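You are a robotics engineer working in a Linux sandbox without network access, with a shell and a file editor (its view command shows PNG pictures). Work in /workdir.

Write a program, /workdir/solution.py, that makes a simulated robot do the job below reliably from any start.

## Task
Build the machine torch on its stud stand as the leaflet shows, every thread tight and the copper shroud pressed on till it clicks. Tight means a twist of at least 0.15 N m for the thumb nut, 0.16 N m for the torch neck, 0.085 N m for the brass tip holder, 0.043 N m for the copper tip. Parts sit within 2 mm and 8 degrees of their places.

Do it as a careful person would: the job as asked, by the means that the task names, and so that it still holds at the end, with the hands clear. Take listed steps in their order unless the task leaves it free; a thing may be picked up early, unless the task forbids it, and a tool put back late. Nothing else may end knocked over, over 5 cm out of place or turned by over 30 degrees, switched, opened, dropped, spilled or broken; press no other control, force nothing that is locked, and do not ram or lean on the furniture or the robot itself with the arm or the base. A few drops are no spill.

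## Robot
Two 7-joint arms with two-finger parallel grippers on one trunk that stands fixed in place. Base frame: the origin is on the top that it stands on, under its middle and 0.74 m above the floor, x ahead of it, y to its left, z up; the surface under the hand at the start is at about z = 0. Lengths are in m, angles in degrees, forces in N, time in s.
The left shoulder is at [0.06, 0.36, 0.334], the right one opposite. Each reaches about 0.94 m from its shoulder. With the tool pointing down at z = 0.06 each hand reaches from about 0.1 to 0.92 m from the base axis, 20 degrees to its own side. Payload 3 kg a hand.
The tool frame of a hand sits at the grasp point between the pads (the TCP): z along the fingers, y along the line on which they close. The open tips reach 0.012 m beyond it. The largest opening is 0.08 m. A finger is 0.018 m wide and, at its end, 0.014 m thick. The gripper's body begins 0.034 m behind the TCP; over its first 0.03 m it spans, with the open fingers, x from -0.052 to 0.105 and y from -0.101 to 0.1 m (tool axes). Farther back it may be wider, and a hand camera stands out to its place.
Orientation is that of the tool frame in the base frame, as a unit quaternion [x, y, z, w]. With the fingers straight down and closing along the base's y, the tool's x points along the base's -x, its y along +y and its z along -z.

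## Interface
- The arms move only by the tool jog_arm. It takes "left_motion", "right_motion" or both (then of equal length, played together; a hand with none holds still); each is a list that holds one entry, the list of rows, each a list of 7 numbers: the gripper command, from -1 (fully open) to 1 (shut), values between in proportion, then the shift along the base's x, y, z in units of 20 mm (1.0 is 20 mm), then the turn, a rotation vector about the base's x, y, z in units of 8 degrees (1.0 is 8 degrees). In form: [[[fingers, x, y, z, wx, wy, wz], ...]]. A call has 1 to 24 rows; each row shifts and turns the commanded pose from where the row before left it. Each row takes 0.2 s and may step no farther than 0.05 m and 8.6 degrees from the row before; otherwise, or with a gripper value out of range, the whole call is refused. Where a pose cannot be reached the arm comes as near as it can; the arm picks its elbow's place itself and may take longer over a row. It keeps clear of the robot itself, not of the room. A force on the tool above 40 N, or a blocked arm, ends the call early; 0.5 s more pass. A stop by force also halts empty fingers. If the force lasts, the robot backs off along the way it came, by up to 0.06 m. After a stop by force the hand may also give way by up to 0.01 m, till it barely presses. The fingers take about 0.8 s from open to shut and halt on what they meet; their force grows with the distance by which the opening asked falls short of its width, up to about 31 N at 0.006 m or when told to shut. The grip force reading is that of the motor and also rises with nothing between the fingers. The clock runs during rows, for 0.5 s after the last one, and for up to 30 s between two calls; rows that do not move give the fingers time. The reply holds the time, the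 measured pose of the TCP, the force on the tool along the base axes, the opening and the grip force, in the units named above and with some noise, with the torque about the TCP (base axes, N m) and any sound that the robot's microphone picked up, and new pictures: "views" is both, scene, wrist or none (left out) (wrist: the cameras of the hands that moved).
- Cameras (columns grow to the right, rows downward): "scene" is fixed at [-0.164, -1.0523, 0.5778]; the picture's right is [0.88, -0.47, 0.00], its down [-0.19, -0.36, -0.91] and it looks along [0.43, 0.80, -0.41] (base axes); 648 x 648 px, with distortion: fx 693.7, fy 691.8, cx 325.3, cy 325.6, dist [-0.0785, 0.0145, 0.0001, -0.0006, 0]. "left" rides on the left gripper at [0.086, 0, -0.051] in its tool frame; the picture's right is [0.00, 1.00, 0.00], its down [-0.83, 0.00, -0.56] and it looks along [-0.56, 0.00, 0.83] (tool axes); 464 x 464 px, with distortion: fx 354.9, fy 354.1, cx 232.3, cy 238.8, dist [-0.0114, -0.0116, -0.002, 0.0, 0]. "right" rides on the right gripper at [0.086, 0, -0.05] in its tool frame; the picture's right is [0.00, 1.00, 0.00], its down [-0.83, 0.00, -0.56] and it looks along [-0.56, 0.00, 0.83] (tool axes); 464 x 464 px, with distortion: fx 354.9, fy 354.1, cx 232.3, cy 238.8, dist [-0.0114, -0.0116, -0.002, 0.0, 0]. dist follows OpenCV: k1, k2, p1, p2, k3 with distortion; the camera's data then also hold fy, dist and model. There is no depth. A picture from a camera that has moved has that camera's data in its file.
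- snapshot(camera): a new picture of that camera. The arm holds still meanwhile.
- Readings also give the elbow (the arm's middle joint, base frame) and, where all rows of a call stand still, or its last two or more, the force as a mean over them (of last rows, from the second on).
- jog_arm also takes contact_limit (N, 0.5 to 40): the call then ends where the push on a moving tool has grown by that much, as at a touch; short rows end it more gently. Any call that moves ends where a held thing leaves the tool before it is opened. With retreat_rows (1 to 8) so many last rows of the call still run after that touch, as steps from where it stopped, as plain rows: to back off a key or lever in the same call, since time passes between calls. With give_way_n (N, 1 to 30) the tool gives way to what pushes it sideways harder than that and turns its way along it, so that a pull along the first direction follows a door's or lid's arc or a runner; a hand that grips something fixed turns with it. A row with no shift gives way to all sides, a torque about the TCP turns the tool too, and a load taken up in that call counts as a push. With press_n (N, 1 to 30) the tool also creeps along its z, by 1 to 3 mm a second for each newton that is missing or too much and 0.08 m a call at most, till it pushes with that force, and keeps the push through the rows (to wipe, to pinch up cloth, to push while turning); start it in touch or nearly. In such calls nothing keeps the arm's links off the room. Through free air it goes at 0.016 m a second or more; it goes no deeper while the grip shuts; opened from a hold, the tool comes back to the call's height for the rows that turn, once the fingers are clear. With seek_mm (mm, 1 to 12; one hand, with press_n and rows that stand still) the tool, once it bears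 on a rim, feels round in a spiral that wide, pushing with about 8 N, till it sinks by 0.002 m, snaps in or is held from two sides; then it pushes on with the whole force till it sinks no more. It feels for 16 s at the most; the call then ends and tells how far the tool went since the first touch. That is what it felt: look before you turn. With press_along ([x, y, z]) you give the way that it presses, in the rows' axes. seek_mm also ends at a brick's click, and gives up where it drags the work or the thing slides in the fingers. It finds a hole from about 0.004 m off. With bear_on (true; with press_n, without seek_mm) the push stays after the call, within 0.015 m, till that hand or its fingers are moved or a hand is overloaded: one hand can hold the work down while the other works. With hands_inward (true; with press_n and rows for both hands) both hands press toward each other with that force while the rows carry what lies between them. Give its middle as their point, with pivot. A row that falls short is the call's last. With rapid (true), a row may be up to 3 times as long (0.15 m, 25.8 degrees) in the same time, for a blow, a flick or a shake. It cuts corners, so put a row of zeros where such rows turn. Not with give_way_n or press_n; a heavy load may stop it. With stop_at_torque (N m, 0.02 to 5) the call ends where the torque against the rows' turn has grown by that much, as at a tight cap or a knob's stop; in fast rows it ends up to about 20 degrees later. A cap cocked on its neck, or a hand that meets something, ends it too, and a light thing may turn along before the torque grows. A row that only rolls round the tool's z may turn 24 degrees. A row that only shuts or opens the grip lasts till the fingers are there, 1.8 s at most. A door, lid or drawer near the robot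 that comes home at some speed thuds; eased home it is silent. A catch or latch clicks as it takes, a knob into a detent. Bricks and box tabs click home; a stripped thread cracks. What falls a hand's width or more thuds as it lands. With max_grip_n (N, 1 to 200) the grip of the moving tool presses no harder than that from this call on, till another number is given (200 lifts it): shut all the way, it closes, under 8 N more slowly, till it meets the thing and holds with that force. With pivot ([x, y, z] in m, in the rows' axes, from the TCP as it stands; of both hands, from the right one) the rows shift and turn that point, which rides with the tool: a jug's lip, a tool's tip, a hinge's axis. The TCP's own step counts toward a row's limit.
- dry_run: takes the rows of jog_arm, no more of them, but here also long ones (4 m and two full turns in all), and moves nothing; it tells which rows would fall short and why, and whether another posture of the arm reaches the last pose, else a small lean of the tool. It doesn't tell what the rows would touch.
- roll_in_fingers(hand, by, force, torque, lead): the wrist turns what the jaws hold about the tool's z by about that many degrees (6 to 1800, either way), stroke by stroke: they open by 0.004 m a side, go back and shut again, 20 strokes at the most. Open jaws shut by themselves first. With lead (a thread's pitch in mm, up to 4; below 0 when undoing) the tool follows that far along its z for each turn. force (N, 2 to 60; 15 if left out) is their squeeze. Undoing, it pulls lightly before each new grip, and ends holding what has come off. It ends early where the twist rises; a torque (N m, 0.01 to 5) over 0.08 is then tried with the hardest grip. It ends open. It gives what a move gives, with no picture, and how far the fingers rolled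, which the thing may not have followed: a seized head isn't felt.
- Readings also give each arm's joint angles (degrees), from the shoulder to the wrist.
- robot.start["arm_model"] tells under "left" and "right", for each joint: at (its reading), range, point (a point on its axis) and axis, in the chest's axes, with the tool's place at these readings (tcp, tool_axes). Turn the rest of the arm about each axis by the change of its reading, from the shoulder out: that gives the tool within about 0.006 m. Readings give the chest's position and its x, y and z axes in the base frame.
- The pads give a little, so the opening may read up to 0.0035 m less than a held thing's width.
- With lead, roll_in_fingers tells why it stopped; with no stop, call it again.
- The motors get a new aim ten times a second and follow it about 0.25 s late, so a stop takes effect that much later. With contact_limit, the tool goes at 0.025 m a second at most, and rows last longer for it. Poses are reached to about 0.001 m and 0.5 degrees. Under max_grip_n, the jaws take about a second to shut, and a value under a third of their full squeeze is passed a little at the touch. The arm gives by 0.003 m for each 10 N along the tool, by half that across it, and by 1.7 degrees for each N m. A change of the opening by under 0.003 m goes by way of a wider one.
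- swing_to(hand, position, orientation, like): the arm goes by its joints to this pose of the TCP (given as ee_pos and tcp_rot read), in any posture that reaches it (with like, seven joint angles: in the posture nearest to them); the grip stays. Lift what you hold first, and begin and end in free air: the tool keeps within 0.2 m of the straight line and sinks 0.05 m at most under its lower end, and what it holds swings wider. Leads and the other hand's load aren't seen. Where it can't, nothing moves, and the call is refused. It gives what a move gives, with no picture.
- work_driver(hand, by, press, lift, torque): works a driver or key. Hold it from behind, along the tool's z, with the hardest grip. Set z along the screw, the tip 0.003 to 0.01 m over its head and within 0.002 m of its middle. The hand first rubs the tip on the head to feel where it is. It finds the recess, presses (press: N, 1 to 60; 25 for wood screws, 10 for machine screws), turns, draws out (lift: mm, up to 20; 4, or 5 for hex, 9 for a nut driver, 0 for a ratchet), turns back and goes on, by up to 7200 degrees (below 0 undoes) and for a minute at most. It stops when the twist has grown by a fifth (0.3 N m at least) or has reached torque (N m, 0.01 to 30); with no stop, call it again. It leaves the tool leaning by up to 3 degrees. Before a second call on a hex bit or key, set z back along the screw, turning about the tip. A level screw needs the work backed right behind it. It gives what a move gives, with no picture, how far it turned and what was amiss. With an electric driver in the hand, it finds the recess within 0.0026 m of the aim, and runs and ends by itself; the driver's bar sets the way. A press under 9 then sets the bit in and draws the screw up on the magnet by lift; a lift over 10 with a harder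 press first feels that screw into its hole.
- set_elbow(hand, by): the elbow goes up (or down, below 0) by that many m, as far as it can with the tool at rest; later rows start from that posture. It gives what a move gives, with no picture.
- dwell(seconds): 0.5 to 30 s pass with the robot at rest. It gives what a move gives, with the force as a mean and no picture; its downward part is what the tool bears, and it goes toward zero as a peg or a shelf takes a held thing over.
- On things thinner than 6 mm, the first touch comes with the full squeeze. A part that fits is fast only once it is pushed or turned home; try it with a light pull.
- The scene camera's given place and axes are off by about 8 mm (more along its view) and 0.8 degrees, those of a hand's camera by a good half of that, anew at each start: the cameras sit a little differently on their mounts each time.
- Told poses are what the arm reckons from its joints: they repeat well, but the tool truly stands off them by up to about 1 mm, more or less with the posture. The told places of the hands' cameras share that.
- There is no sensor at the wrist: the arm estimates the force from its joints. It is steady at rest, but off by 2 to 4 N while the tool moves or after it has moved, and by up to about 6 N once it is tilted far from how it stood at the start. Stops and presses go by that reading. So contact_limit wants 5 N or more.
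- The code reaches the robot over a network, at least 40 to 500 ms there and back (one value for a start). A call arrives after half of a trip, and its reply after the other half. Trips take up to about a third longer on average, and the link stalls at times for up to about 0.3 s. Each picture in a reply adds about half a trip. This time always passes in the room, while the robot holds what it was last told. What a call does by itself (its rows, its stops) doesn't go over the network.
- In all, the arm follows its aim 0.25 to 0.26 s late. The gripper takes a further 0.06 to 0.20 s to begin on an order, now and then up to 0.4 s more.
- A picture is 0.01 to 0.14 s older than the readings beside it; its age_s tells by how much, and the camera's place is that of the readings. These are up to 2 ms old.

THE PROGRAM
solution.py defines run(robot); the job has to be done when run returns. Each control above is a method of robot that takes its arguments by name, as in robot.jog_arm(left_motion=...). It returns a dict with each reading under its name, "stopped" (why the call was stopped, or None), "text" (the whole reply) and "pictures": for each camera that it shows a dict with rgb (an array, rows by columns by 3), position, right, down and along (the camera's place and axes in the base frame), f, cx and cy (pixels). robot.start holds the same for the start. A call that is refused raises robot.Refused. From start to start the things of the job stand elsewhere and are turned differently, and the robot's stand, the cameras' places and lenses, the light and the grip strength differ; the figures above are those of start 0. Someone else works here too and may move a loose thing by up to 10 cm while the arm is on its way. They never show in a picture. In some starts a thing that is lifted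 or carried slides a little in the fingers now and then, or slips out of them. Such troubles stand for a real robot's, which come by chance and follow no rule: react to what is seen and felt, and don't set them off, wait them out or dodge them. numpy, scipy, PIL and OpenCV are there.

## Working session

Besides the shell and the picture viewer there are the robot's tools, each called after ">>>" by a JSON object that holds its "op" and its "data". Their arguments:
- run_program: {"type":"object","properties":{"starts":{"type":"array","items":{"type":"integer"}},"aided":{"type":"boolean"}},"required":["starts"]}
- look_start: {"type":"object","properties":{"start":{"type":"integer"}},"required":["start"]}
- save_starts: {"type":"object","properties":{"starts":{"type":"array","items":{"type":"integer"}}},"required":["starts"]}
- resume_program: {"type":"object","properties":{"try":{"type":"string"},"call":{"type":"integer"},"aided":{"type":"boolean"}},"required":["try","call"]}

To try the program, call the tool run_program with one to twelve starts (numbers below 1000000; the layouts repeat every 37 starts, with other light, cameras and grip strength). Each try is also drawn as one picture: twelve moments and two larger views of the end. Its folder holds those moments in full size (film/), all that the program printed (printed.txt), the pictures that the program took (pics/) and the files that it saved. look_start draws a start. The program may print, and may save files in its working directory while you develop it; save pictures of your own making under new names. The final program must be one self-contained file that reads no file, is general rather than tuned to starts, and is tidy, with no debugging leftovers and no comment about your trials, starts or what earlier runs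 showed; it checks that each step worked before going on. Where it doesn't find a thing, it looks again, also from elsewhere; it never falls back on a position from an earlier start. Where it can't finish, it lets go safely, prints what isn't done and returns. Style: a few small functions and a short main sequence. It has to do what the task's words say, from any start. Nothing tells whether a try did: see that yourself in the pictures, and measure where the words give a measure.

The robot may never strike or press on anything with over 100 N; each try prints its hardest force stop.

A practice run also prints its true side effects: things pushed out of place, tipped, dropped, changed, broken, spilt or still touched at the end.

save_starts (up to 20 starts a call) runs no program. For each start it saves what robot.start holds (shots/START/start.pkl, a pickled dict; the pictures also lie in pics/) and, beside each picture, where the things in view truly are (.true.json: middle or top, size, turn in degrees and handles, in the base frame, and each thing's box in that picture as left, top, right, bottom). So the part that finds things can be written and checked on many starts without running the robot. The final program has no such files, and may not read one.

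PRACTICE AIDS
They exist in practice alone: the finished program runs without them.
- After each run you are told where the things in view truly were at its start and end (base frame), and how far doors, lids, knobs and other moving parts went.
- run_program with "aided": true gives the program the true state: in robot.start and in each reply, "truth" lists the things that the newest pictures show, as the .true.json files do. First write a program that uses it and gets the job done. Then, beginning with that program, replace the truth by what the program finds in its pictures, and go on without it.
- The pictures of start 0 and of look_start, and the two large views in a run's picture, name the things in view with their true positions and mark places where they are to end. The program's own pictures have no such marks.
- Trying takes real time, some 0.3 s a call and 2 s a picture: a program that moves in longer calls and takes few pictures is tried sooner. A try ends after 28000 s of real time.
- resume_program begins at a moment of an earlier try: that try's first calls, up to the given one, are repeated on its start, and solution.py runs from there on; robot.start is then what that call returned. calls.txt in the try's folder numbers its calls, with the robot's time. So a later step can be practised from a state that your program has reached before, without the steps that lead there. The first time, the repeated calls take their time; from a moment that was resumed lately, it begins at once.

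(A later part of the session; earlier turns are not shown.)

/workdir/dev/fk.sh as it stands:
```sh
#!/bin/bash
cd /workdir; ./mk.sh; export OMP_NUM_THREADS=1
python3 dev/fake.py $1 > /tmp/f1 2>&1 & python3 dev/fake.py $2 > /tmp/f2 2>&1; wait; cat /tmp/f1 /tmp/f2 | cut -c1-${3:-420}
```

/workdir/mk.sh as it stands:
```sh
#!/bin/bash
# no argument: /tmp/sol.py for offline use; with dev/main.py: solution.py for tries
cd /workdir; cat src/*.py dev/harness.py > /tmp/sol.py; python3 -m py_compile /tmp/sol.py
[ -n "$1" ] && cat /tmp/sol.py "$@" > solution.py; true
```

```bash
cd /workdir && for s in 158 160 178 182; do echo == $s; grep -anE "limit at 40|above 40|40 N" runs/032_start$s/log.txt | cut -c1-330; done; dev/fk.sh 4,25 27,11 500
```

```text
== 158
554:#445 t=1001.4 rt=1611 jog_arm {'right_motion': '6x[1.0, 0.0, 0.0, -0.049, -0.0, -0.0, -0.0]', 'contact_limit': 6} p=[0.2908, -0.0938, 0.0347] F=[0.3, 0.0, -0.1] M=[0.01, 0.07, 0.13] g=0.0494 26.8N STOP 3 (right hand): the force on the tool passed its limit at 40 N (the readings are from after the stop) {'stops so far': '1, t
555:#446 t=1002.5 rt=1612 jog_arm {'right_motion': '1x[1, 0, 0, 0, 0, 0, 0]'} p=[0.2908, -0.0938, 0.0347] F=[0.4, -0.3, -0.2] M=[0.03, 0.1, 0.15] g=0.0494 26.6N  {'stops so far': '1, the hardest at 40 N'} 
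557:#447 t=1005.0 rt=1616 jog_arm {'right_motion': '2x[1, 0, 0, 0, 0, 0, 0]', 'press_n': 8, 'seek_mm': 3, 'press_along': [0, 0, -1]} p=[0.2908, -0.0932, 0.0346] F=[0.3, -0.9, -1.4] M=[0.15, -0.05, 0.08] g=0.0494 26.3N STOP 2 (right hand): the force on the tool passed its limit at 40 N (the readings are from after the stop) {'the
558:#448 t=1006.2 rt=1617 jog_arm {'right_motion': '1x[1, 0, 0, 0, 0, 0, 0]'} p=[0.2905, -0.0933, 0.0343] F=[0.5, -0.9, -0.9] M=[0.13, 0.0, 0.16] g=0.0494 26.3N  {'stops so far': '2, the hardest at 40 N'} 
562:#450 t=1009.1 rt=1622 jog_arm {'right_motion': '1x[-0.478, 0.0, 0.0, 0.0, 0.0, 0.0, 0.0]'} p=[0.2905, -0.0933, 0.0343] F=[0.2, -0.9, -0.7] M=[0.17, -0.02, 0.16] g=0.0594 0.1N  {'stops so far': '2, the hardest at 40 N'} 
563:#451 t=1010.5 rt=1623 jog_arm {'right_motion': '2x[-0.478, 0.002, 0.0, 0.375, 0.0, 0.0, 0.0]'} p=[0.2904, -0.0933, 0.0489] F=[1.7, -0.5, -1.0] M=[0.07, 0.21, -0.01] g=0.0594 0.2N  {'stops so far': '2, the hardest at 40 N'} 
564:#452 t=1012.0 rt=1624 jog_arm {'right_motion': '2x[-0.478, 0.006, 0.0, 1.125, 0.0, 0.0, 0.0]'} p=[0.2906, -0.0934, 0.094] F=[1.6, -0.5, -1.0] M=[0.02, 0.09, 0.09] g=0.0594 0.1N  {'stops so far': '2, the hardest at 40 N'} 
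569:#454 t=1015.9 rt=1629 swing_to left[-72, 10, 0, 120, 0, 50, 27] p=[0.2377, 0.9027, 0.2394] F=[0.8, -0.2, 0.0] M=[0.17, 0.0, -0.02] g=0.0372 0.0N  {'stops so far': '2, the hardest at 40 N'} 
570:#455 t=1018.2 rt=1631 swing_to right[44, -9, 6, 165, 2, 24, -43] p=[0.2904, -0.0925, 0.1339] F=[2.0, -1.3, -1.5] M=[0.06, 0.14, 0.08] g=0.0594 0.1N  {'stops so far': '2, the hardest at 40 N'} 
571:#456 t=1020.7 rt=1633 swing_to right[76, 24, 0, 116, 2, 38, -46] p=[0.2071, 0.2274, 0.1394] F=[-0.1, 0.3, -0.9] M=[0.08, -0.17, 0.18] g=0.0594 0.1N  {'stops so far': '2, the hardest at 40 N'} 
573:#458 t=1023.4 rt=1637 swing_to right[71, 11, 2, 123, 1, 45, -48] p=[0.223, 0.1822, 0.2193] F=[1.6, -1.3, -1.1] M=[0.14, 0.16, 0.12] g=0.0594 0.0N  {'stops so far': '2, the hardest at 40 N'} 
574:#459 t=1027.5 rt=1640 swing_to right[43, 26, 31, 127, -31, 10, -172] p=[0.1903, 0.2389, 0.143] F=[1.9, -0.4, 0.2] M=[0.07, 0.21, 0.1] g=0.0594 0.0N  {'stops so far': '2, the hardest at 40 N'} 
579:#461 t=1030.1 rt=1644 jog_arm {'right_motion': '1x[-0.478, 0.0, 0.0, 0.0, 0.0, 0.0, 0.0]'} p=[0.1902, 0.239, 0.1432] F=[1.6, -0.2, -0.2] M=[0.04, 0.19, 0.11] g=0.0594 0.1N  {'stops so far': '2, the hardest at 40 N'} 
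580:#462 t=1031.8 rt=1646 swing_to right[31, 20, 42, 132, -24, 13, -178] p=[0.1983, 0.2162, 0.1826] F=[1.7, -0.1, -1.2] M=[0.05, 0.06, 0.19] g=0.0594 0.1N  {'stops so far': '2, the hardest at 40 N'} 
581:#463 t=1036.3 rt=1649 swing_to right[77, 27, 0, 121, 12, 24, -38] p=[0.1972, 0.2299, 0.1052] F=[1.2, -2.5, -1.4] M=[0.33, 0.11, 0.1] g=0.0594 0.1N  {'stops so far': '2, the hardest at 40 N'} 
582:#464 t=1037.5 rt=1650 jog_arm {'right_motion': '1x[-0.478, 0.0, 0.0, 0.0, -0.0, -0.0, -0.0]'} p=[0.1973, 0.2299, 0.1054] F=[1.2, -2.1, -1.5] M=[0.31, 0.14, 0.11] g=0.0594 0.1N  {'stops so far': '2, the hardest at 40 N'} 
583:#465 t=1040.7 rt=1652 swing_to right[77, 27, 0, 121, 12, 24, -118] p=[0.1984, 0.2304, 0.1059] F=[0.7, -0.8, -1.3] M=[0.13, 0.07, 0.11] g=0.0594 0.0N  {'stops so far': '2, the hardest at 40 N'} 
585:#467 t=1044.4 rt=1656 swing_to right[77, 27, 0, 121, 12, 24, -38] p=[0.1989, 0.2303, 0.1059] F=[1.1, 1.0, -1.9] M=[-0.07, 0.17, 0.17] g=0.0594 0.0N  {'stops so far': '2, the hardest at 40 N'} 
586:#468 t=1045.5 rt=1657 jog_arm {'right_motion': '1x[-0.478, -0.032, -0.01, -0.025, -0.01, 0.008, -0.012]'} p=[0.1976, 0.2306, 0.1056] F=[1.7, 0.9, -1.9] M=[-0.02, 0.27, 0.14] g=0.0594 0.0N  {'stops so far': '2, the hardest at 40 N'} 
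589:#470 t=1048.4 rt=1662 jog_arm {'right_motion': '2x[-0.478, -0.055, 0.182, -1.112, -0.0, -0.0, 0.006]'} p=[0.1956, 0.2379, 0.061] F=[1.6, 0.9, -2.0] M=[-0.09, 0.11, 0.3] g=0.0594 0.1N  {'stops so far': '2, the hardest at 40 N'} 
592:#472 t=1051.8 rt=1668 jog_arm {'right_motion': '1x[-0.478, -0.038, 0.151, -0.875, 0.0, 0.0, -0.002]', 'contact_limit': 10} p=[0.1949, 0.2407, 0.0428] F=[2.1, -0.8, -0.8] M=[0.16, 0.19, 0.08] g=0.0594 0.0N  {'stops so far': '2, the hardest at 40 N'} 
593:#473 t=1053.2 rt=1669 jog_arm {'right_motion': '1x[-0.478, -0.027, 0.101, -0.591, -0.0, 0.0, 0.0]', 'contact_limit': 8} p=[0.1938, 0.2419, 0.0308] F=[0.8, -0.1, -2.1] M=[0.0, 0.14, 0.11] g=0.0594 0.2N  {'stops so far': '2, the hardest at 40 N'} 
594:#474 t=1055.3 rt=1672 jog_arm {'right_motion': '1x[1.0, 0.0, 0.0, 0.0, 0.0, 0.0, 0.0]', 'max_grip_n': 31} p=[0.194, 0.242, 0.0313] F=[1.3, 0.2, -2.1] M=[0.13, 0.18, 0.17] g=0.0498 27.1N  {'stops so far': '2, the hardest at 40 N'} 
595:#475 t=1056.7 rt=1675 jog_arm {'right_motion': '2x[1.0, -0.001, -0.014, 0.368, 0.004, -0.004, -0.005]'} p=[0.1941, 0.2416, 0.0469] F=[1.5, -0.1, -4.7] M=[0.06, 0.15, 0.1] g=0.0498 27.0N  {'stops so far': '2, the hardest at 40 N'} 
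596:#476 t=1058.0 rt=1677 jog_arm {'right_motion': '2x[1.0, 0.032, -0.127, 0.738, -0.0, 0.0, -0.0]'} p=[0.1954, 0.2361, 0.0752] F=[2.2, 0.1, -4.1] M=[0.02, 0.23, 0.18] g=0.0498 27.7N  {'stops so far': '2, the hardest at 40 N'} 
599:#478 t=1062.3 rt=1685 swing_to right[41, -17, 9, 169, 24, 23, -61] p=[0.2908, -0.0951, 0.1664] F=[1.8, 0.8, -3.8] M=[0.04, 0.18, 0.16] g=0.0498 27.5N  {'stops so far': '2, the hardest at 40 N'} 
600:#479 t=1063.7 rt=1687 swing_to right[45, -8, 8, 168, 31, 14, -67] p=[0.2908, -0.0955, 0.1259] F=[2.5, -0.4, -3.1] M=[0.03, 0.28, 0.26] g=0.0498 27.2N  {'stops so far': '2, the hardest at 40 N'} 
602:#480 t=1064.9 rt=1689 jog_arm {'right_motion': '1x[1.0, 0.0, -0.0, -0.0, 0.0, 0.0, 0.0]'} p=[0.2908, -0.0955, 0.1261] F=[2.7, -0.1, -3.2] M=[-0.01, 0.31, 0.28] g=0.0498 26.8N  {'stops so far': '2, the hardest at 40 N'} 
603:#481 t=1068.1 rt=1694 swing_to right[46, -8, 6, 168, 30, 14, 13] p=[0.2909, -0.0949, 0.1266] F=[1.2, 0.7, -2.3] M=[-0.12, 0.04, 0.15] g=0.0498 27.2N  {'stops so far': '2, the hardest at 40 N'} 
605:#483 t=1071.8 rt=1701 swing_to right[46, -8, 6, 168, 30, 14, -67] p=[0.2907, -0.0952, 0.1261] F=[1.4, -1.1, -3.0] M=[-0.01, 0.26, 0.17] g=0.0498 27.1N  {'stops so far': '2, the hardest at 40 N'} 
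606:#484 t=1073.0 rt=1702 jog_arm {'right_motion': '1x[1.0, -0.033, -0.01, -0.007, 0.009, 0.007, -0.017]'} p=[0.2907, -0.0953, 0.1261] F=[1.0, -0.7, -3.0] M=[-0.06, 0.22, 0.17] g=0.0498 26.8N  {'stops so far': '2, the hardest at 40 N'} 
610:#486 t=1076.5 rt=1709 jog_arm {'right_motion': '1x[1.0, -0.006, 0.028, -0.021, 0.02, 0.0, -0.012]'} p=[0.2907, -0.0953, 0.1261] F=[0.9, -1.0, -3.0] M=[-0.01, 0.21, 0.18] g=0.0498 26.8N  {'stops so far': '2, the hardest at 40 N'} 
611:#487 t=1077.7 rt=1711 jog_arm {'right_motion': '1x[1.0, 0.0, 0.0, -0.8, 0.0, -0.0, 0.0]'} p=[0.2899, -0.0945, 0.11] F=[0.5, -0.8, -2.9] M=[0.08, 0.12, 0.15] g=0.0498 26.2N  {'stops so far': '2, the hardest at 40 N'} 
615:#489 t=1082.3 rt=1720 jog_arm {'right_motion': '1x[1.0, -0.014, 0.005, -0.156, 0.008, -0.001, 0.02]'} p=[0.2898, -0.0946, 0.1064] F=[0.3, -0.8, -1.8] M=[0.05, 0.02, 0.11] g=0.0498 26.3N  {'stops so far': '2, the hardest at 40 N'} 
616:#490 t=1087.7 rt=1729 jog_arm {'right_motion': '22x[1.0, 0.0, 0.0, -0.119, -0.0, 0.0, -0.0]', 'contact_limit': 6} p=[0.2898, -0.0942, 0.0537] F=[1.6, -1.7, -3.0] M=[0.06, 0.2, 0.09] g=0.0498 27.0N  {'stops so far': '2, the hardest at 40 N'} 
617:#491 t=1090.2 rt=1732 jog_arm {'right_motion': '8x[1.0, 0.0, 0.0, -0.046, -0.0, 0.0, -0.0]', 'contact_limit': 6} p=[0.2894, -0.094, 0.0494] F=[0.9, -1.1, -3.6] M=[0.01, 0.02, 0.04] g=0.0498 27.1N STOP 8 (right hand): TOUCH {'stops so far': '2, the hardest at 40 N'} 
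618:#492 t=1091.4 rt=1734 jog_arm {'right_motion': '1x[1, 0, 0, 0, 0, 0, 0]'} p=[0.2895, -0.094, 0.0495] F=[1.2, -1.1, -3.4] M=[0.02, 0.04, 0.06] g=0.0498 26.8N  {'stops so far': '2, the hardest at 40 N'} 
620:#493 t=1092.7 rt=1736 jog_arm {'right_motion': '1x[-0.478, 0.0, 0.0, 0.0, 0.0, 0.0, 0.0]'} p=[0.2895, -0.094, 0.0495] F=[1.4, -0.6, -1.1] M=[0.05, 0.12, 0.06] g=0.0589 0.1N  {'stops so far': '2, the hardest at 40 N'} 
621:#494 t=1094.1 rt=1737 jog_arm {'right_motion': '2x[-0.478, -0.0, -0.066, 0.369, -0.0, 0.0, -0.0]'} p=[0.2896, -0.0971, 0.0637] F=[1.6, -0.8, -0.1] M=[0.14, 0.19, 0.23] g=0.0589 0.1N  {'stops so far': '2, the hardest at 40 N'} 
622:#495 t=1095.5 rt=1738 jog_arm {'right_motion': '2x[-0.478, -0.001, -0.199, 1.107, -0.0, 0.0, -0.0]'} p=[0.2892, -0.1052, 0.1077] F=[1.6, 0.8, -0.8] M=[-0.07, 0.26, 0.26] g=0.0589 0.1N  {'stops so far': '2, the hardest at 40 N'} 
627:#497 t=1099.5 rt=1745 swing_to right[45, -15, 6, 170, 26, 18, -64] p=[0.2891, -0.1055, 0.1478] F=[2.4, -0.7, -1.0] M=[0.05, 0.27, 0.17] g=0.0589 0.0N  {'stops so far': '2, the hardest at 40 N'} 
628:#498 t=1102.1 rt=1747 swing_to right[-3, -2, 3, 145, 13, 34, -70] p=[0.5278, -0.3491, 0.195] F=[1.2, -0.6, 0.6] M=[0.08, 0.2, 0.21] g=0.0589 0.0N  {'stops so far': '2, the hardest at 40 N'} 
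629:#499 t=1104.8 rt=1749 swing_to right[-50, 10, 0, 120, 0, 50, -76] p=[0.427, -0.7978, 0.2397] F=[2.5, -1.0, -1.2] M=[0.2, 0.21, 0.11] g=0.0589 0.1N  {'stops so far': '2, the hardest at 40 N'} 
630:#500 t=1109.2 rt=1754 swing_to left[-25, 4, -2, 142, 0, 35, -82] p=[0.4825, 0.5708, 0.164] F=[0.8, 0.8, -1.9] M=[-0.01, 0.13, 0.13] g=0.0372 0.1N  {'stops so far': '2, the hardest at 40 N'} 
631:#501 t=1113.0 rt=1756 swing_to left[19, -2, 0, 164, -1, 20, -190] p=[0.3924, 0.2459, 0.1047] F=[-0.8, -0.2, 0.1] M=[0.12, -0.09, 0.06] g=0.0372 0.1N  {'stops so far': '2, the hardest at 40 N'} 
633:#503 t=1117.2 rt=1761 swing_to left[18, -3, 0, 165, 6, 18, -107] p=[0.3901, 0.2526, 0.1044] F=[-1.0, 1.0, -0.5] M=[-0.03, -0.12, 0.05] g=0.0372 0.0N  {'stops so far': '2, the hardest at 40 N'} 
638:#505 t=1121.1 rt=1769 jog_arm {'left_motion': '1x[0.5, 0.0, 0.0, 0.0, 0.0, 0.0, 0.0]'} p=[0.3901, 0.2527, 0.1044] F=[-0.2, 1.6, -0.9] M=[-0.1, -0.05, 0.06] g=0.0202 0.1N  {'stops so far': '2, the hardest at 40 N'} 
639:#506 t=1122.5 rt=1770 swing_to left[19, -5, 0, 166, 0, 19, -99] p=[0.3876, 0.2477, 0.1135] F=[-0.6, 0.4, -3.0] M=[0.01, -0.07, 0.11] g=0.0202 0.0N  {'stops so far': '2, the hardest at 40 N'} 
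640:#507 t=1123.7 rt=1771 jog_arm {'left_motion': '1x[0.5, 0.0, -0.0, 0.0, 0.0, 0.0, 0.0]'} p=[0.3876, 0.2477, 0.1134] F=[-0.9, 0.4, -3.5] M=[-0.02, -0.12, 0.13] g=0.0202 0.1N  {'stops so far': '2, the hardest at 40 N'} 
641:#508 t=1126.7 rt=1773 swing_to left[13, -5, 7, 166, 2, 20, -20] p=[0.3873, 0.2479, 0.1132] F=[-2.9, -0.2, -3.3] M=[0.12, -0.3, 0.04] g=0.0202 0.2N  {'stops so far': '2, the hardest at 40 N'} 
643:#510 t=1130.4 rt=1776 swing_to left[13, -5, 7, 166, 2, 20, -100] p=[0.3875, 0.2477, 0.1131] F=[-1.0, -0.1, -1.9] M=[0.14, -0.08, 0.02] g=0.0202 0.0N  {'stops so far': '2, the hardest at 40 N'} 
644:#511 t=1131.5 rt=1777 jog_arm {'left_motion': '1x[0.5, 0.016, -0.002, 0.005, 0.012, -0.033, -0.043]'} p=[0.3873, 0.2476, 0.1131] F=[-2.0, 0.2, -1.2] M=[0.1, -0.14, 0.0] g=0.0202 0.0N  {'stops so far': '2, the hardest at 40 N'} 
647:#513 t=1133.9 rt=1781 jog_arm {'left_motion': '2x[0.5, 0.008, 0.004, -1.133, -0.0, -0.0, 0.016]'} p=[0.388, 0.2481, 0.0676] F=[1.2, -0.5, -2.5] M=[0.09, 0.2, -0.02] g=0.0202 0.0N  {'stops so far': '2, the hardest at 40 N'} 
650:#515 t=1136.8 rt=1784 jog_arm {'left_motion': '1x[0.5, -0.002, 0.001, -0.895, -0.0, -0.0, 0.015]', 'contact_limit': 10} p=[0.3878, 0.2484, 0.0504] F=[0.8, 1.1, -1.6] M=[-0.04, 0.16, 0.14] g=0.0202 0.0N  {'stops so far': '2, the hardest at 40 N'} 
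651:#516 t=1138.2 rt=1786 jog_arm {'left_motion': '1x[0.5, 0.0, -0.0, -0.6, -0.0, -0.0, -0.0]', 'contact_limit': 8} p=[0.3878, 0.2483, 0.0378] F=[-0.5, 0.0, -1.2] M=[0.05, -0.03, 0.14] g=0.0202 0.1N  {'stops so far': '2, the hardest at 40 N'} 
652:#517 t=1139.6 rt=1787 jog_arm {'left_motion': '1x[1.0, 0.0, 0.0, 0.0, 0.0, 0.0, 0.0]', 'max_grip_n': 25} p=[0.3877, 0.2483, 0.038] F=[-0.8, 0.0, -1.4] M=[0.09, -0.08, 0.09] g=0.0111 27.0N  {'stops so far': '2, the hardest at 40 N'} 
653:#518 t=1141.0 rt=1789 jog_arm {'left_motion': '2x[1.0, -0.005, 0.004, 0.369, 0.007, -0.012, -0.005]'} p=[0.3879, 0.2482, 0.0528] F=[-0.2, 0.4, -0.7] M=[0.02, -0.06, -0.04] g=0.0111 26.5N  {'stops so far': '2, the hardest at 40 N'} 
654:#519 t=1142.3 rt=1791 jog_arm {'left_motion': '2x[1.0, -0.003, -0.002, 0.75, -0.0, -0.0, -0.0]'} p=[0.3871, 0.2484, 0.0827] F=[-1.1, -0.8, -2.1] M=[0.15, -0.23, 0.07] g=0.0111 27.1N  {'stops so far': '2, the hardest at 40 N'} 
657:#521 t=1145.0 rt=1795 swing_to right[-63, 10, 0, 120, 0, 50, -76] p=[0.3213, -0.8678, 0.2396] F=[-0.1, -0.9, 0.1] M=[0.23, 0.1, 0.22] g=0.0589 0.1N  {'stops so far': '2, the hardest at 40 N'} 
658:#522 t=1147.5 rt=1798 swing_to left[37, 8, 4, 150, -1, 22, -145] p=[0.3907, 0.0765, 0.1036] F=[-0.5, -0.3, -1.7] M=[0.07, 0.04, -0.05] g=0.0111 27.0N  {'stops so far': '2, the hardest at 40 N'} 
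659:#523 t=1149.8 rt=1801 swing_to left[62, 14, 0, 134, 0, 32, -193] p=[0.3007, -0.0992, 0.1309] F=[-0.1, -1.3, -1.3] M=[0.31, -0.02, 0.07] g=0.0111 27.2N  {'stops so far': '2, the hardest at 40 N'} 
661:#524 t=1150.9 rt=1802 jog_arm {'left_motion': '1x[1.0, 0.0, -0.0, 0.0, 0.0, 0.0, -0.0]'} p=[0.301, -0.0989, 0.131] F=[-0.2, -1.0, -0.9] M=[0.28, -0.02, 0.05] g=0.0111 27.0N  {'stops so far': '2, the hardest at 40 N'} 
662:#525 t=1154.1 rt=1806 swing_to left[62, 14, 0, 134, 0, 32, -113] p=[0.301, -0.099, 0.1308] F=[0.9, -1.3, -1.5] M=[0.24, 0.07, 0.06] g=0.0111 26.9N  {'stops so far': '2, the hardest at 40 N'} 
664:#527 t=1157.8 rt=1812 swing_to left[62, 14, 0, 134, 0, 32, -193] p=[0.3007, -0.0993, 0.1309] F=[-0.7, -0.4, -1.3] M=[0.11, -0.08, 0.05] g=0.0111 26.5N  {'stops so far': '2, the hardest at 40 N'} 
665:#528 t=1158.9 rt=1813 jog_arm {'left_motion': '1x[1.0, 0.027, 0.025, -0.001, -0.028, -0.018, 0.002]'} p=[0.301, -0.0982, 0.131] F=[-0.8, -1.1, -0.8] M=[0.22, -0.12, 0.07] g=0.0111 26.2N  {'stops so far': '2, the hardest at 40 N'} 
669:#530 t=1161.9 rt=1819 jog_arm {'left_motion': '1x[1.0, -0.036, 0.048, -0.002, 0.0, -0.0, -0.006]'} p=[0.301, -0.0984, 0.131] F=[-1.1, -0.6, -0.8] M=[0.14, -0.15, 0.11] g=0.0111 26.8N  {'stops so far': '2, the hardest at 40 N'} 
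670:#531 t=1163.2 rt=1821 jog_arm {'left_motion': '2x[1.0, 0.0, 0.0, -1.335, 0.0, -0.0, 0.0]'} p=[0.3008, -0.098, 0.0774] F=[-0.1, -0.5, -1.1] M=[0.0, -0.08, 0.14] g=0.0111 27.1N  {'stops so far': '2, the hardest at 40 N'} 
674:#533 t=1166.8 rt=1829 jog_arm {'left_motion': '1x[1.0, 0.008, -0.0, -0.239, 0.0, 0.0, 0.012]'} p=[0.3006, -0.0978, 0.0726] F=[-0.7, -1.1, -0.7] M=[0.14, -0.14, 0.15] g=0.0111 26.8N  {'stops so far': '2, the hardest at 40 N'} 
< truncated lines 70-1165 >
...0, 0.0, 0.0, 0.0, 0.0]'} p=[0.2901, 0.0206, 0.188] F=[0.3, 1.8, -0.3] M=[-0.02, -0.02, 0.01] g=0.019 0.1N  {'stops so far': '1, the hardest at 40 N'} 
1645:#1299 t=1997.0 rt=3406 jog_arm {'right_motion': '2x[0.528, -0.001, -0.001, 0.375, 0.0, 0.0, 0.0]'} p=[0.2897, 0.0212, 0.2026] F=[0.5, 1.3, -0.1] M=[0.19, 0.08, -0.11] g=0.019 0.1N  {'stops so far': '1, the hardest at 40 N'} 
1646:#1300 t=1998.0 rt=3407 jog_arm {'right_motion': '2x[0.528, -0.004, -0.004, 1.125, 0.0, 0.0, 0.0]'} p=[0.2894, 0.0209, 0.2485] F=[0.4, -1.0, -1.9] M=[0.38, -0.21, -0.15] g=0.019 0.1N  {'stops so far': '1, the hardest at 40 N'} 
1649:#1302 t=2001.2 rt=3413 swing_to right[36, -16, 22, 142, 8, 53, -74] p=[0.2898, 0.0209, 0.2884] F=[-0.7, 1.6, -3.1] M=[0.08, -0.23, -0.21] g=0.019 0.0N  {'stops so far': '1, the hardest at 40 N'} 
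1650:#1303 t=2002.8 rt=3414 swing_to right[30, 5, 14, 153, 1, 23, -108] p=[0.3584, -0.0715, 0.109] F=[-0.2, 0.5, -0.5] M=[0.3, -0.11, -0.01] g=0.019 0.1N  {'stops so far': '1, the hardest at 40 N'} 
1652:#1305 t=2006.3 rt=3418 swing_to right[46, 2, 0, 158, 1, 18, -16] p=[0.3354, -0.0773, 0.1096] F=[0.0, 0.2, -1.4] M=[0.22, -0.15, -0.12] g=0.019 0.1N  {'stops so far': '1, the hardest at 40 N'} 
1656:#1307 t=2009.5 rt=3424 jog_arm {'right_motion': '1x[0.097, 0.0, 0.0, 0.0, 0.0, 0.0, 0.0]'} p=[0.3355, -0.0774, 0.1094] F=[0.2, 0.3, -0.6] M=[0.18, -0.14, -0.14] g=0.036 0.0N  {'stops so far': '1, the hardest at 40 N'} 
1657:#1308 t=2010.9 rt=3425 swing_to right[34, -8, 9, 160, 4, 25, -21] p=[0.3414, -0.0999, 0.1499] F=[0.0, 0.1, -3.1] M=[0.27, -0.22, -0.09] g=0.036 0.0N  {'stops so far': '1, the hardest at 40 N'} 
1658:#1309 t=2014.9 rt=3428 swing_to right[44, -3, -8, 157, 36, 31, 116] p=[0.3594, -0.1189, 0.133] F=[-2.4, 0.0, 0.5] M=[0.33, -0.4, -0.24] g=0.036 0.1N  {'stops so far': '1, the hardest at 40 N'} 
1659:#1310 t=2016.1 rt=3430 swing_to right[46, 6, -5, 154, 47, 25, 109] p=[0.355, -0.0956, 0.0924] F=[0.7, -0.2, 1.5] M=[0.19, -0.01, -0.16] g=0.036 0.0N  {'stops so far': '1, the hardest at 40 N'} 
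1660:#1311 t=2016.9 rt=3430 jog_arm {'right_motion': '1x[0.097, 0.0, 0.0, -0.0, -0.0, 0.0, 0.0]'} p=[0.3549, -0.0957, 0.0925] F=[0.5, -0.2, 1.5] M=[0.19, -0.01, -0.13] g=0.036 0.1N  {'stops so far': '1, the hardest at 40 N'} 
1661:#1312 t=2018.8 rt=3432 swing_to right[44, 6, -3, 154, 47, 25, 64] p=[0.3556, -0.0963, 0.093] F=[0.1, 1.4, -0.8] M=[0.19, -0.26, -0.08] g=0.036 0.1N  {'stops so far': '1, the hardest at 40 N'} 
1663:#1314 t=2020.8 rt=3434 swing_to right[44, 6, -3, 154, 47, 25, 109] p=[0.3557, -0.0964, 0.0925] F=[-0.1, 1.0, -0.2] M=[0.18, -0.04, -0.06] g=0.036 0.0N  {'stops so far': '1, the hardest at 40 N'} 
1664:#1315 t=2021.5 rt=3435 jog_arm {'right_motion': '1x[0.097, -0.03, 0.053, -0.005, -0.012, 0.003, 0.006]'} p=[0.355, -0.0955, 0.0922] F=[0.6, 0.9, 0.3] M=[0.19, -0.08, -0.09] g=0.036 0.1N  {'stops so far': '1, the hardest at 40 N'} 
1667:#1317 t=2023.3 rt=3438 jog_arm {'right_motion': '2x[0.097, -0.199, 0.271, -1.071, -0.0, 0.0, -0.014]'} p=[0.346, -0.0845, 0.049] F=[-0.8, 0.3, 0.9] M=[0.35, -0.28, -0.11] g=0.036 0.1N  {'stops so far': '1, the hardest at 40 N'} 
1670:#1319 t=2025.5 rt=3441 jog_arm {'right_motion': '1x[0.097, -0.252, 0.264, -0.83, 0.0, -0.0, -0.007]', 'contact_limit': 10} p=[0.3417, -0.0796, 0.0333] F=[0.6, 0.5, -0.6] M=[0.54, -0.07, 0.05] g=0.036 0.1N  {'stops so far': '1, the hardest at 40 N'} 
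1671:#1320 t=2026.6 rt=3442 jog_arm {'right_motion': '1x[0.097, -0.105, 0.152, -0.571, -0.0, -0.0, -0.0]', 'contact_limit': 8} p=[0.3395, -0.0762, 0.0219] F=[-0.2, 0.3, 0.9] M=[0.37, -0.26, 0.0] g=0.036 0.0N  {'stops so far': '1, the hardest at 40 N'} 
1672:#1321 t=2027.8 rt=3443 jog_arm {'right_motion': '1x[1.0, 0.0, 0.0, 0.0, 0.0, 0.0, 0.0]', 'max_grip_n': 31} p=[0.3395, -0.0761, 0.0219] F=[0.3, 0.5, -0.1] M=[0.45, -0.09, 0.04] g=0.0262 28.2N  {'stops so far': '1, the hardest at 40 N'} 
1673:#1322 t=2028.8 rt=3444 jog_arm {'right_motion': '2x[1.0, -0.0, 0.001, 0.505, 0.005, 0.003, -0.014]'} p=[0.3394, -0.0765, 0.0414] F=[0.0, 0.8, -2.3] M=[0.16, 0.03, 0.0] g=0.0262 28.4N  {'stops so far': '1, the hardest at 40 N'} 
1674:#1323 t=2029.9 rt=3445 jog_arm {'right_motion': '2x[1.0, 0.131, -0.192, 0.713, 0.0, 0.0, 0.0]'} p=[0.3446, -0.0841, 0.0706] F=[0.4, 1.9, -1.1] M=[0.07, -0.06, -0.15] g=0.0262 28.4N  {'stops so far': '1, the hardest at 40 N'} 
1677:#1325 t=2031.5 rt=3448 jog_arm {'left_motion': '1x[0.097, 0.0, 0.0, 0.0, 0.0, 0.0, 0.0]'} p=[0.3947, 0.8233, 0.24] F=[-1.2, 1.3, 0.9] M=[-0.03, -0.2, 0.08] g=0.036 0.0N  {'stops so far': '1, the hardest at 40 N'} 
1679:#1326 t=2034.3 rt=3451 swing_to left[-72, 10, 0, 120, 0, 50, -185] p=[0.2367, 0.9035, 0.2405] F=[-0.8, 1.2, 0.8] M=[-0.11, 0.02, 0.24] g=0.036 0.0N  {'stops so far': '1, the hardest at 40 N'} 
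1680:#1327 t=2035.8 rt=3453 swing_to right[44, 3, -1, 155, 44, 26, 115] p=[0.3452, -0.0847, 0.1104] F=[1.0, 0.5, -3.0] M=[0.48, -0.09, -0.07] g=0.0262 28.0N  {'stops so far': '1, the hardest at 40 N'} 
1681:#1328 t=2038.3 rt=3456 swing_to right[31, 18, 1, 134, 99, 74, 58] p=[0.4088, 0.0644, 0.1998] F=[-3.4, 2.0, -2.4] M=[0.48, -0.55, -0.36] g=0.0262 28.3N  {'stops so far': '1, the hardest at 40 N'} 
1682:#1329 t=2039.3 rt=3457 swing_to right[33, 25, 2, 130, 102, 73, 54] p=[0.4085, 0.0884, 0.1603] F=[-2.0, 2.0, -1.0] M=[0.19, -0.45, -0.09] g=0.0262 28.3N  {'stops so far': '1, the hardest at 40 N'} 
1683:#1330 t=2042.4 rt=3461 swing_to left[-36, -1, -1, 134, 14, 42, -121] p=[0.4879, 0.6616, 0.2517] F=[-0.5, 0.8, 0.7] M=[0.12, 0.08, 0.17] g=0.036 0.1N  {'stops so far': '1, the hardest at 40 N'} 
1684:#1331 t=2044.6 rt=3463 swing_to left[-2, -11, 0, 148, 28, 33, -58] p=[0.5287, 0.3582, 0.2526] F=[-0.8, 2.8, 0.5] M=[-0.11, 0.13, 0.05] g=0.036 0.1N  {'stops so far': '1, the hardest at 40 N'} 
1685:#1332 t=2046.9 rt=3465 swing_to left[32, -22, 1, 162, 41, 25, 6] p=[0.4, 0.1355, 0.2418] F=[-1.2, 0.6, 2.0] M=[0.25, 0.0, -0.09] g=0.036 0.0N  {'stops so far': '1, the hardest at 40 N'} 
1688:#1334 t=2048.2 rt=3468 jog_arm {'left_motion': '1x[0.097, 0.014, -0.005, -0.005, -0.004, 0.007, -0.012]'} p=[0.4002, 0.1356, 0.2417] F=[-1.3, 0.5, 1.8] M=[0.28, -0.05, 0.0] g=0.036 0.0N  {'stops so far': '1, the hardest at 40 N'} 
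1689:#1335 t=2050.9 rt=3470 swing_to left[32, -22, 1, 162, 42, 25, 85] p=[0.3999, 0.1364, 0.2407] F=[-2.0, 0.9, 0.1] M=[0.07, -0.01, 0.11] g=0.036 0.1N  {'stops so far': '1, the hardest at 40 N'} 
1691:#1337 t=2053.6 rt=3475 swing_to left[32, -22, 1, 162, 42, 25, 5] p=[0.3997, 0.1362, 0.241] F=[-0.8, -0.1, 0.5] M=[0.11, -0.01, 0.06] g=0.036 0.1N  {'stops so far': '1, the hardest at 40 N'} 
1692:#1338 t=2054.4 rt=3476 jog_arm {'left_motion': '1x[0.097, 0.025, -0.037, 0.023, 0.005, 0.029, 0.014]'} p=[0.3998, 0.1362, 0.2409] F=[-0.3, 0.0, 0.6] M=[0.04, 0.07, 0.07] g=0.036 0.0N  {'stops so far': '1, the hardest at 40 N'} 
1695:#1340 t=2055.7 rt=3478 jog_arm {'left_motion': '2x[0.097, 0.14, -0.461, -1.046, -0.011, 0.027, -0.038]'} p=[0.4058, 0.1168, 0.1991] F=[-0.2, -1.5, 1.2] M=[0.39, 0.22, 0.22] g=0.036 0.1N  {'stops so far': '1, the hardest at 40 N'} 
1698:#1342 t=2058.1 rt=3481 jog_arm {'left_motion': '1x[0.097, 0.114, -0.373, -0.8, 0.022, -0.048, 0.034]', 'contact_limit': 10} p=[0.409, 0.1091, 0.1838] F=[-1.5, 0.5, 0.8] M=[-0.03, 0.1, 0.1] g=0.036 0.0N  {'stops so far': '1, the hardest at 40 N'} 
1699:#1343 t=2059.2 rt=3483 jog_arm {'left_motion': '1x[0.097, 0.082, -0.249, -0.539, -0.0, -0.0, -0.0]', 'contact_limit': 8} p=[0.4099, 0.1042, 0.1734] F=[-1.0, 0.0, 0.5] M=[0.27, 0.08, 0.04] g=0.036 0.1N  {'stops so far': '1, the hardest at 40 N'} 
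1700:#1344 t=2060.3 rt=3489 jog_arm {'left_motion': '1x[1.0, 0.0, 0.0, 0.0, 0.0, 0.0, 0.0]', 'max_grip_n': 31} p=[0.4098, 0.1041, 0.1735] F=[-0.8, -0.5, 1.1] M=[0.36, 0.1, 0.12] g=0.026 28.6N  {'stops so far': '1, the hardest at 40 N'} 
1701:#1345 t=2061.5 rt=3491 jog_arm {'right_motion': '1x[0.097, 0.0, 0.0, 0.0, 0.0, 0.0, 0.0]'} p=[0.4081, 0.0883, 0.1605] F=[-0.3, 2.1, -1.5] M=[0.31, -0.38, -0.01] g=0.0363 0.1N  {'stops so far': '1, the hardest at 40 N'} 
1702:#1346 t=2062.5 rt=3493 jog_arm {'right_motion': '2x[0.097, 0.107, -0.354, 0.063, 0.0, 0.0, 0.0]'} p=[0.4127, 0.0734, 0.1636] F=[-1.4, 4.9, -1.4] M=[0.53, -0.41, 0.03] g=0.0363 0.0N  {'stops so far': '1, the hardest at 40 N'} 
1703:#1347 t=2063.5 rt=3494 jog_arm {'right_motion': '2x[0.097, 0.321, -1.061, 0.19, 0.0, 0.0, 0.0]'} p=[0.4247, 0.032, 0.1708] F=[-2.2, 4.5, -1.7] M=[0.24, -0.43, -0.25] g=0.0363 0.0N  {'stops so far': '1, the hardest at 40 N'} 
1704:#1348 t=2064.3 rt=3495 jog_arm {'left_motion': '1x[1.0, -0.206, 0.624, 1.349, 0.0, 0.0, 0.0]'} p=[0.4057, 0.1169, 0.2] F=[-0.7, 1.1, -1.1] M=[0.01, -0.08, -0.08] g=0.026 28.4N  {'stops so far': '1, the hardest at 40 N'} 
1705:#1349 t=2066.5 rt=3499 swing_to right[18, -14, -9, 143, 76, 88, 80] p=[0.42, -0.1004, 0.391] F=[-1.0, 2.7, -0.9] M=[0.34, -0.57, -0.06] g=0.0363 0.0N  {'stops so far': '1, the hardest at 40 N'} 
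1706:#1350 t=2069.0 rt=3502 swing_to right[-17, -2, -4, 132, 38, 69, 67] p=[0.5252, -0.4296, 0.2748] F=[0.6, 1.3, -0.2] M=[0.0, -0.24, -0.03] g=0.0363 0.0N  {'stops so far': '1, the hardest at 40 N'} 
1707:#1351 t=2070.7 rt=3505 swing_to right[-51, 10, 0, 120, 0, 50, 55] p=[0.4178, -0.8053, 0.2404] F=[2.2, 2.9, -1.8] M=[-0.02, -0.01, -0.05] g=0.0363 0.1N  {'stops so far': '1, the hardest at 40 N'} 
1710:#1353 t=2074.3 rt=3511 swing_to left[46, -30, 3, 158, 40, 42, -85] p=[0.2915, 0.0294, 0.3034] F=[-1.4, 1.0, -1.2] M=[0.1, 0.02, 0.22] g=0.026 28.5N  {'stops so far': '1, the hardest at 40 N'} 
1711:#1354 t=2075.2 rt=3513 swing_to left[49, -25, 2, 160, 46, 36, -91] p=[0.2918, 0.0291, 0.2628] F=[-0.9, 1.6, -1.3] M=[-0.04, -0.12, 0.22] g=0.026 28.5N  {'stops so far': '1, the hardest at 40 N'} 
1713:#1355 t=2076.0 rt=3514 jog_arm {'left_motion': '1x[1.0, 0.0, -0.0, -0.0, -0.0, 0.0, -0.0]'} p=[0.292, 0.029, 0.2633] F=[-0.7, 1.9, -1.6] M=[-0.05, -0.06, 0.2] g=0.026 28.1N  {'stops so far': '1, the hardest at 40 N'} 
1714:#1356 t=2078.7 rt=3518 swing_to left[50, -25, 1, 160, 45, 35, -10] p=[0.2924, 0.0291, 0.2631] F=[-1.5, 2.6, 0.1] M=[0.06, -0.1, 0.15] g=0.026 28.2N  {'stops so far': '1, the hardest at 40 N'} 
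1716:#1358 t=2081.5 rt=3524 swing_to left[50, -25, 1, 160, 45, 35, -90] p=[0.2917, 0.029, 0.2638] F=[-0.7, 0.6, -0.6] M=[0.11, -0.18, 0.07] g=0.026 28.2N  {'stops so far': '1, the hardest at 40 N'} 
1717:#1359 t=2082.3 rt=3525 jog_arm {'left_motion': '1x[1.0, -0.004, 0.025, -0.004, 0.002, -0.004, -0.025]'} p=[0.2918, 0.0289, 0.2634] F=[-0.6, 0.2, -0.4] M=[0.08, 0.02, 0.0] g=0.026 28.6N  {'stops so far': '1, the hardest at 40 N'} 
1721:#1361 t=2084.6 rt=3530 jog_arm {'left_motion': '1x[1.0, -0.119, -0.272, -0.584, -0.0, 0.0, -0.0]'} p=[0.2896, 0.0242, 0.2517] F=[-0.3, 0.9, 0.5] M=[0.17, -0.03, 0.25] g=0.026 28.2N  {'stops so far': '1, the hardest at 40 N'} 
1722:#1362 t=2085.4 rt=3531 jog_arm {'left_motion': '1x[1.0, 0.0, 0.0, -0.795, -0.0, 0.0, -0.0]'} p=[0.2898, 0.0238, 0.2357] F=[-1.8, 1.0, 0.0] M=[0.1, -0.19, 0.17] g=0.026 28.2N  {'stops so far': '1, the hardest at 40 N'} 
1726:#1364 t=2088.0 rt=3537 jog_arm {'left_motion': '1x[1.0, 0.003, -0.005, -0.159, -0.0, 0.0, 0.0]'} p=[0.2896, 0.0238, 0.2323] F=[-2.4, 0.6, -0.1] M=[0.18, -0.21, 0.16] g=0.026 28.3N  {'stops so far': '1, the hardest at 40 N'} 
1727:#1365 t=2093.2 rt=3546 jog_arm {'left_motion': '23x[1.0, 0.0, 0.0, -0.115, 0.0, 0.0, 0.0]', 'contact_limit': 6} p=[0.2899, 0.0232, 0.1794] F=[-2.0, 1.2, -1.4] M=[-0.05, -0.01, 0.23] g=0.026 28.4N  {'stops so far': '1, the hardest at 40 N'} 
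1728:#1366 t=2095.3 rt=3553 jog_arm {'left_motion': '8x[1.0, 0.0, 0.0, -0.048, 0.0, 0.0, 0.0]', 'contact_limit': 6} p=[0.2899, 0.0229, 0.1759] F=[-2.0, 1.0, 0.1] M=[0.02, -0.1, 0.29] g=0.026 28.6N STOP 8 (left hand): TOUCH {'heard': 'snap', 'stops so far': '1, the hardest at 40 N'} 
1729:#1367 t=2096.1 rt=3556 jog_arm {'left_motion': '1x[1, 0, 0, 0, 0, 0, 0]'} p=[0.2898, 0.023, 0.1759] F=[-0.7, -3.0, -1.2] M=[-0.05, -0.19, 0.32] g=0.026 28.0N  {'stops so far': '1, the hardest at 40 N'} 
1731:#1368 t=2097.5 rt=3561 jog_arm {'left_motion': '4x[1, 0, 0, 0, 0, 0, 0]', 'press_n': 12, 'press_along': [0, 0, -1]} p=[0.2899, 0.023, 0.1758] F=[-3.6, -1.1, 9.9] M=[-0.13, -0.04, 0.27] g=0.026 28.0N  {'stops so far': '1, the hardest at 40 N'} 
1732:#1369 t=2098.9 rt=3565 jog_arm {'left_motion': '1x[0.097, 0.0, 0.0, 0.0, 0.0, 0.0, 0.0]'} p=[0.2899, 0.023, 0.1757] F=[-2.0, 2.3, -1.5] M=[-0.22, -0.1, 0.39] g=0.0361 0.0N  {'stops so far': '1, the hardest at 40 N'} 
1733:#1370 t=2099.9 rt=3565 jog_arm {'left_motion': '2x[0.097, 0.049, 0.182, 0.324, 0.0, 0.0, 0.0]'} p=[0.292, 0.0312, 0.1848] F=[-2.2, 3.3, -1.3] M=[-0.25, -0.26, -0.02] g=0.0361 0.0N  {'stops so far': '1, the hardest at 40 N'} 
1734:#1371 t=2100.8 rt=3566 jog_arm {'left_motion': '2x[0.097, 0.147, 0.546, 0.973, 0.0, 0.0, 0.0]'} p=[0.2971, 0.0533, 0.2229] F=[-2.9, 0.8, 1.6] M=[0.24, -0.42, 0.14] g=0.0361 0.2N  {'stops so far': '1, the hardest at 40 N'} 
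1738:#1373 t=2103.2 rt=3570 jog_arm {'left_motion': '1x[-0.052, 0.0, 0.0, 0.0, 0.0, 0.0, 0.0]'} p=[0.2971, 0.0529, 0.2234] F=[-2.3, 1.1, 1.8] M=[0.13, -0.15, 0.08] g=0.0421 0.1N  {'stops so far': '1, the hardest at 40 N'} 
1739:#1374 t=2104.4 rt=3571 jog_arm {'left_motion': '3x[-0.052, 0.13, 0.485, 0.865, 0.0, 0.0, 0.0]'} p=[0.3045, 0.0822, 0.2752] F=[-0.8, 0.6, -0.2] M=[0.06, -0.09, 0.15] g=0.0421 0.2N  {'stops so far': '1, the hardest at 40 N'} 
1740:#1375 t=2106.5 rt=3573 swing_to left[-5, -11, -2, 142, 20, 46, -92] p=[0.5293, 0.3859, 0.2774] F=[-0.1, 1.8, 0.7] M=[0.1, -0.08, -0.05] g=0.0421 0.1N  {'stops so far': '1, the hardest at 40 N'} 
1741:#1376 t=2109.5 rt=3575 swing_to left[-54, 10, 0, 120, 0, 50, -92] p=[0.3949, 0.8231, 0.2401] F=[-1.1, 1.1, 1.2] M=[0.04, -0.03, 0.14] g=0.0421 0.0N  {'stops so far': '1, the hardest at 40 N'} 
4 ok 107s calls 664 swings 310 ASIDE-nut ASIDE-nut neck:3.3/p20/t20 RAKE thumb nut right [  2. -11.   0. 168.  -6.  68.  -9.] [11. 64.  0.] 25 45 nut:4.6/p-20/t14 spring:11.4/p80/t10 HO nut:5.5/p-10/t16 ring:1.9/p180/t0
25 ok 114s calls 678 swings 324 ASIDE-nut ASIDE-nut neck:3.0/p20/t20 RAKE thumb nut left [ 59.  -0.  -1. 156.  47.  59.  19.] [ 42. -50.   0.] 25 45 nut:2.4/p-20/t15 spring:11.4/p-20/t25 spring:3.8/p180/t5 nut:5.3/p-10/t10 ring:2.1/p180/t0 holder:7.5/p-30/t30 ASIDE-shroud shroud:1.3/p10/t10 diffuser:5.5/p-10/t10
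27 ok 129s calls 726 swings 341 ASIDE-plate ASIDE-plate plate:3.0/p20/t8 ASIDE-spring ASIDE-spring neck:4.9/p20/t20 RAKE die spring left [ 40.  -2.   0. 161.  -4.  76.  -2.] [ -0. -65.   0.] 35 55 spring:1.7/p170/t10 ASIDE-diffuser diffuser:0.6/p180/t0 housing:3.6/p-10/t14 spring:8.1/p-30/t30 spring:1.7/p180/t0 spring:3.3/p170/t10 ring:2.0/p180/t0 tip:2.8/p10/t10
11 ok 130s calls 616 swings 272 ASIDE-tip ASIDE-tip RAKE shove copper tip left [60.  0.  0.] [-0.   -0.98 -0.21] tip:2.0/p-90/t0 SHORT left [ 52.  -0. -42. 172.  -1.   8.  11.] slide back_off ASIDE-housing spring:3.9/p-170/t10 nut:3.5/p10/t10 neck:6.0/p-20/t20 ring:2.9/p180/t0 holder:7.7/p0/t0 diffuser:3.7/p-20/t20 tip:5.0/p80/t10
```

```bash
cd /workdir && for s in 158 160 178 182; do echo == $s; grep -aE "^PUT|^PICK|^RAKE|limit at 40|   lower|   sought" runs/032_start$s/log.txt | grep -a -B2 -A1 "limit at 40" | sed -E 's/rt=[0-9]+ //; s/M=\[[^]]*\]//; s/STOP.*/STOP40/' | cut -c1-190; done; grep -a "^#44[3-7] " runs/032_start158/log.txt | cut -c1-700 | sed -E 's/M=\[[^]]*\]//' | tail -3
```

```text
== 158
PICK insulating plate right 4.8 0.0 [-14.   0.   9.] 0
PUT insulating plate right [ 48.  -5.   1. 165.   0.  19. -42.]
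#445 t=1001.4 jog_arm {'right_motion': '6x[1.0, 0.0, 0.0, -0.049, -0.0, -0.0, -0.0]', 'contact_limit': 6} p=[0.2908, -0.0938, 0.0347] F=[0.3, 0.0, -0.1]  g=0.0494 26.8N STOP40
   lower 3.5 of 62.8 [ 0.3 -0.3]
#447 t=1005.0 jog_arm {'right_motion': '2x[1, 0, 0, 0, 0, 0, 0]', 'press_n': 8, 'seek_mm': 3, 'press_along': [0, 0, -1]} p=[0.2908, -0.0932, 0.0346] F=[0.3, -0.9, -1.4]  g=0.0494 26.3N STOP4
   sought 2.5 [0.4 0.3]
== 160
PUT torch neck left [ 54.  -6.   2. 153.  -0.  32.  -4.]
   lower -0.3 of 5.1 [-0.6  0.9]
#873 t=1740.2 jog_arm {'right_motion': '10x[1.0, 0.0, 0.0, -0.007, 0.0, 0.0, -3.0]'} p=[0.2884, 0.0204, 0.1406] F=[-0.1, 1.0, -1.4]  g=0.0266 12.9N STOP40
PICK insulator ring right 2.0 180.0 [ 0.  0. -5.] 0
== 178
PUT torch neck right [ 52.  -2.   6. 148.  -0.  34. -61.]
   lower -0.8 of 5.1 [-0.9  0.3]
#818 t=1281.0 jog_arm {'right_motion': '10x[1.0, -0.0, 0.0, -0.007, -0.0, 0.0, -3.0]'} p=[0.2906, 0.0197, 0.1403] F=[-2.0, 1.8, -0.1]  g=0.0266 11.8N STOP40
PICK insulator ring right 2.5 180.0 [ 0.  0. -5.] 6
== 182
PUT torch neck right [ 46.  55.   1.  73.  21. 130.  17.]
   lower -1.8 of 5.1 [-0.3 -0.1]
#964 t=1509.7 jog_arm {'right_motion': '10x[1.0, 0.0, -0.0, -0.007, 0.0, -0.0, -3.0]'} p=[0.2905, 0.0193, 0.1408] F=[-0.4, 0.3, -1.3]  g=0.0266 12.5N STOP40
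PICK insulator ring left 2.9 180.0 [ 0.  0. -5.] 0
#445 t=1001.4 rt=1611 jog_arm {'right_motion': '6x[1.0, 0.0, 0.0, -0.049, -0.0, -0.0, -0.0]', 'contact_limit': 6} p=[0.2908, -0.0938, 0.0347] F=[0.3, 0.0, -0.1]  g=0.0494 26.8N STOP 3 (right hand): the force on the tool passed its limit at 40 N (the readings are from after the stop) {'stops so far': '1, the hardest at 40 N'} 
#446 t=1002.5 rt=1612 jog_arm {'right_motion': '1x[1, 0, 0, 0, 0, 0, 0]'} p=[0.2908, -0.0938, 0.0347] F=[0.4, -0.3, -0.2]  g=0.0494 26.6N  {'stops so far': '1, the hardest at 40 N'} 
#447 t=1005.0 rt=1616 jog_arm {'right_motion': '2x[1, 0, 0, 0, 0, 0, 0]', 'press_n': 8, 'seek_mm': 3, 'press_along': [0, 0, -1]} p=[0.2908, -0.0932, 0.0346] F=[0.3, -0.9, -1.4]  g=0.0494 26.3N STOP 2 (right hand): the force on the tool passed its limit at 40 N (the readings are from after the stop) {'the right tool went since the first touch': [0.0001, 0.0006, 0.0002], 'stops so far': '2, the hardest at 40 N'} 
```

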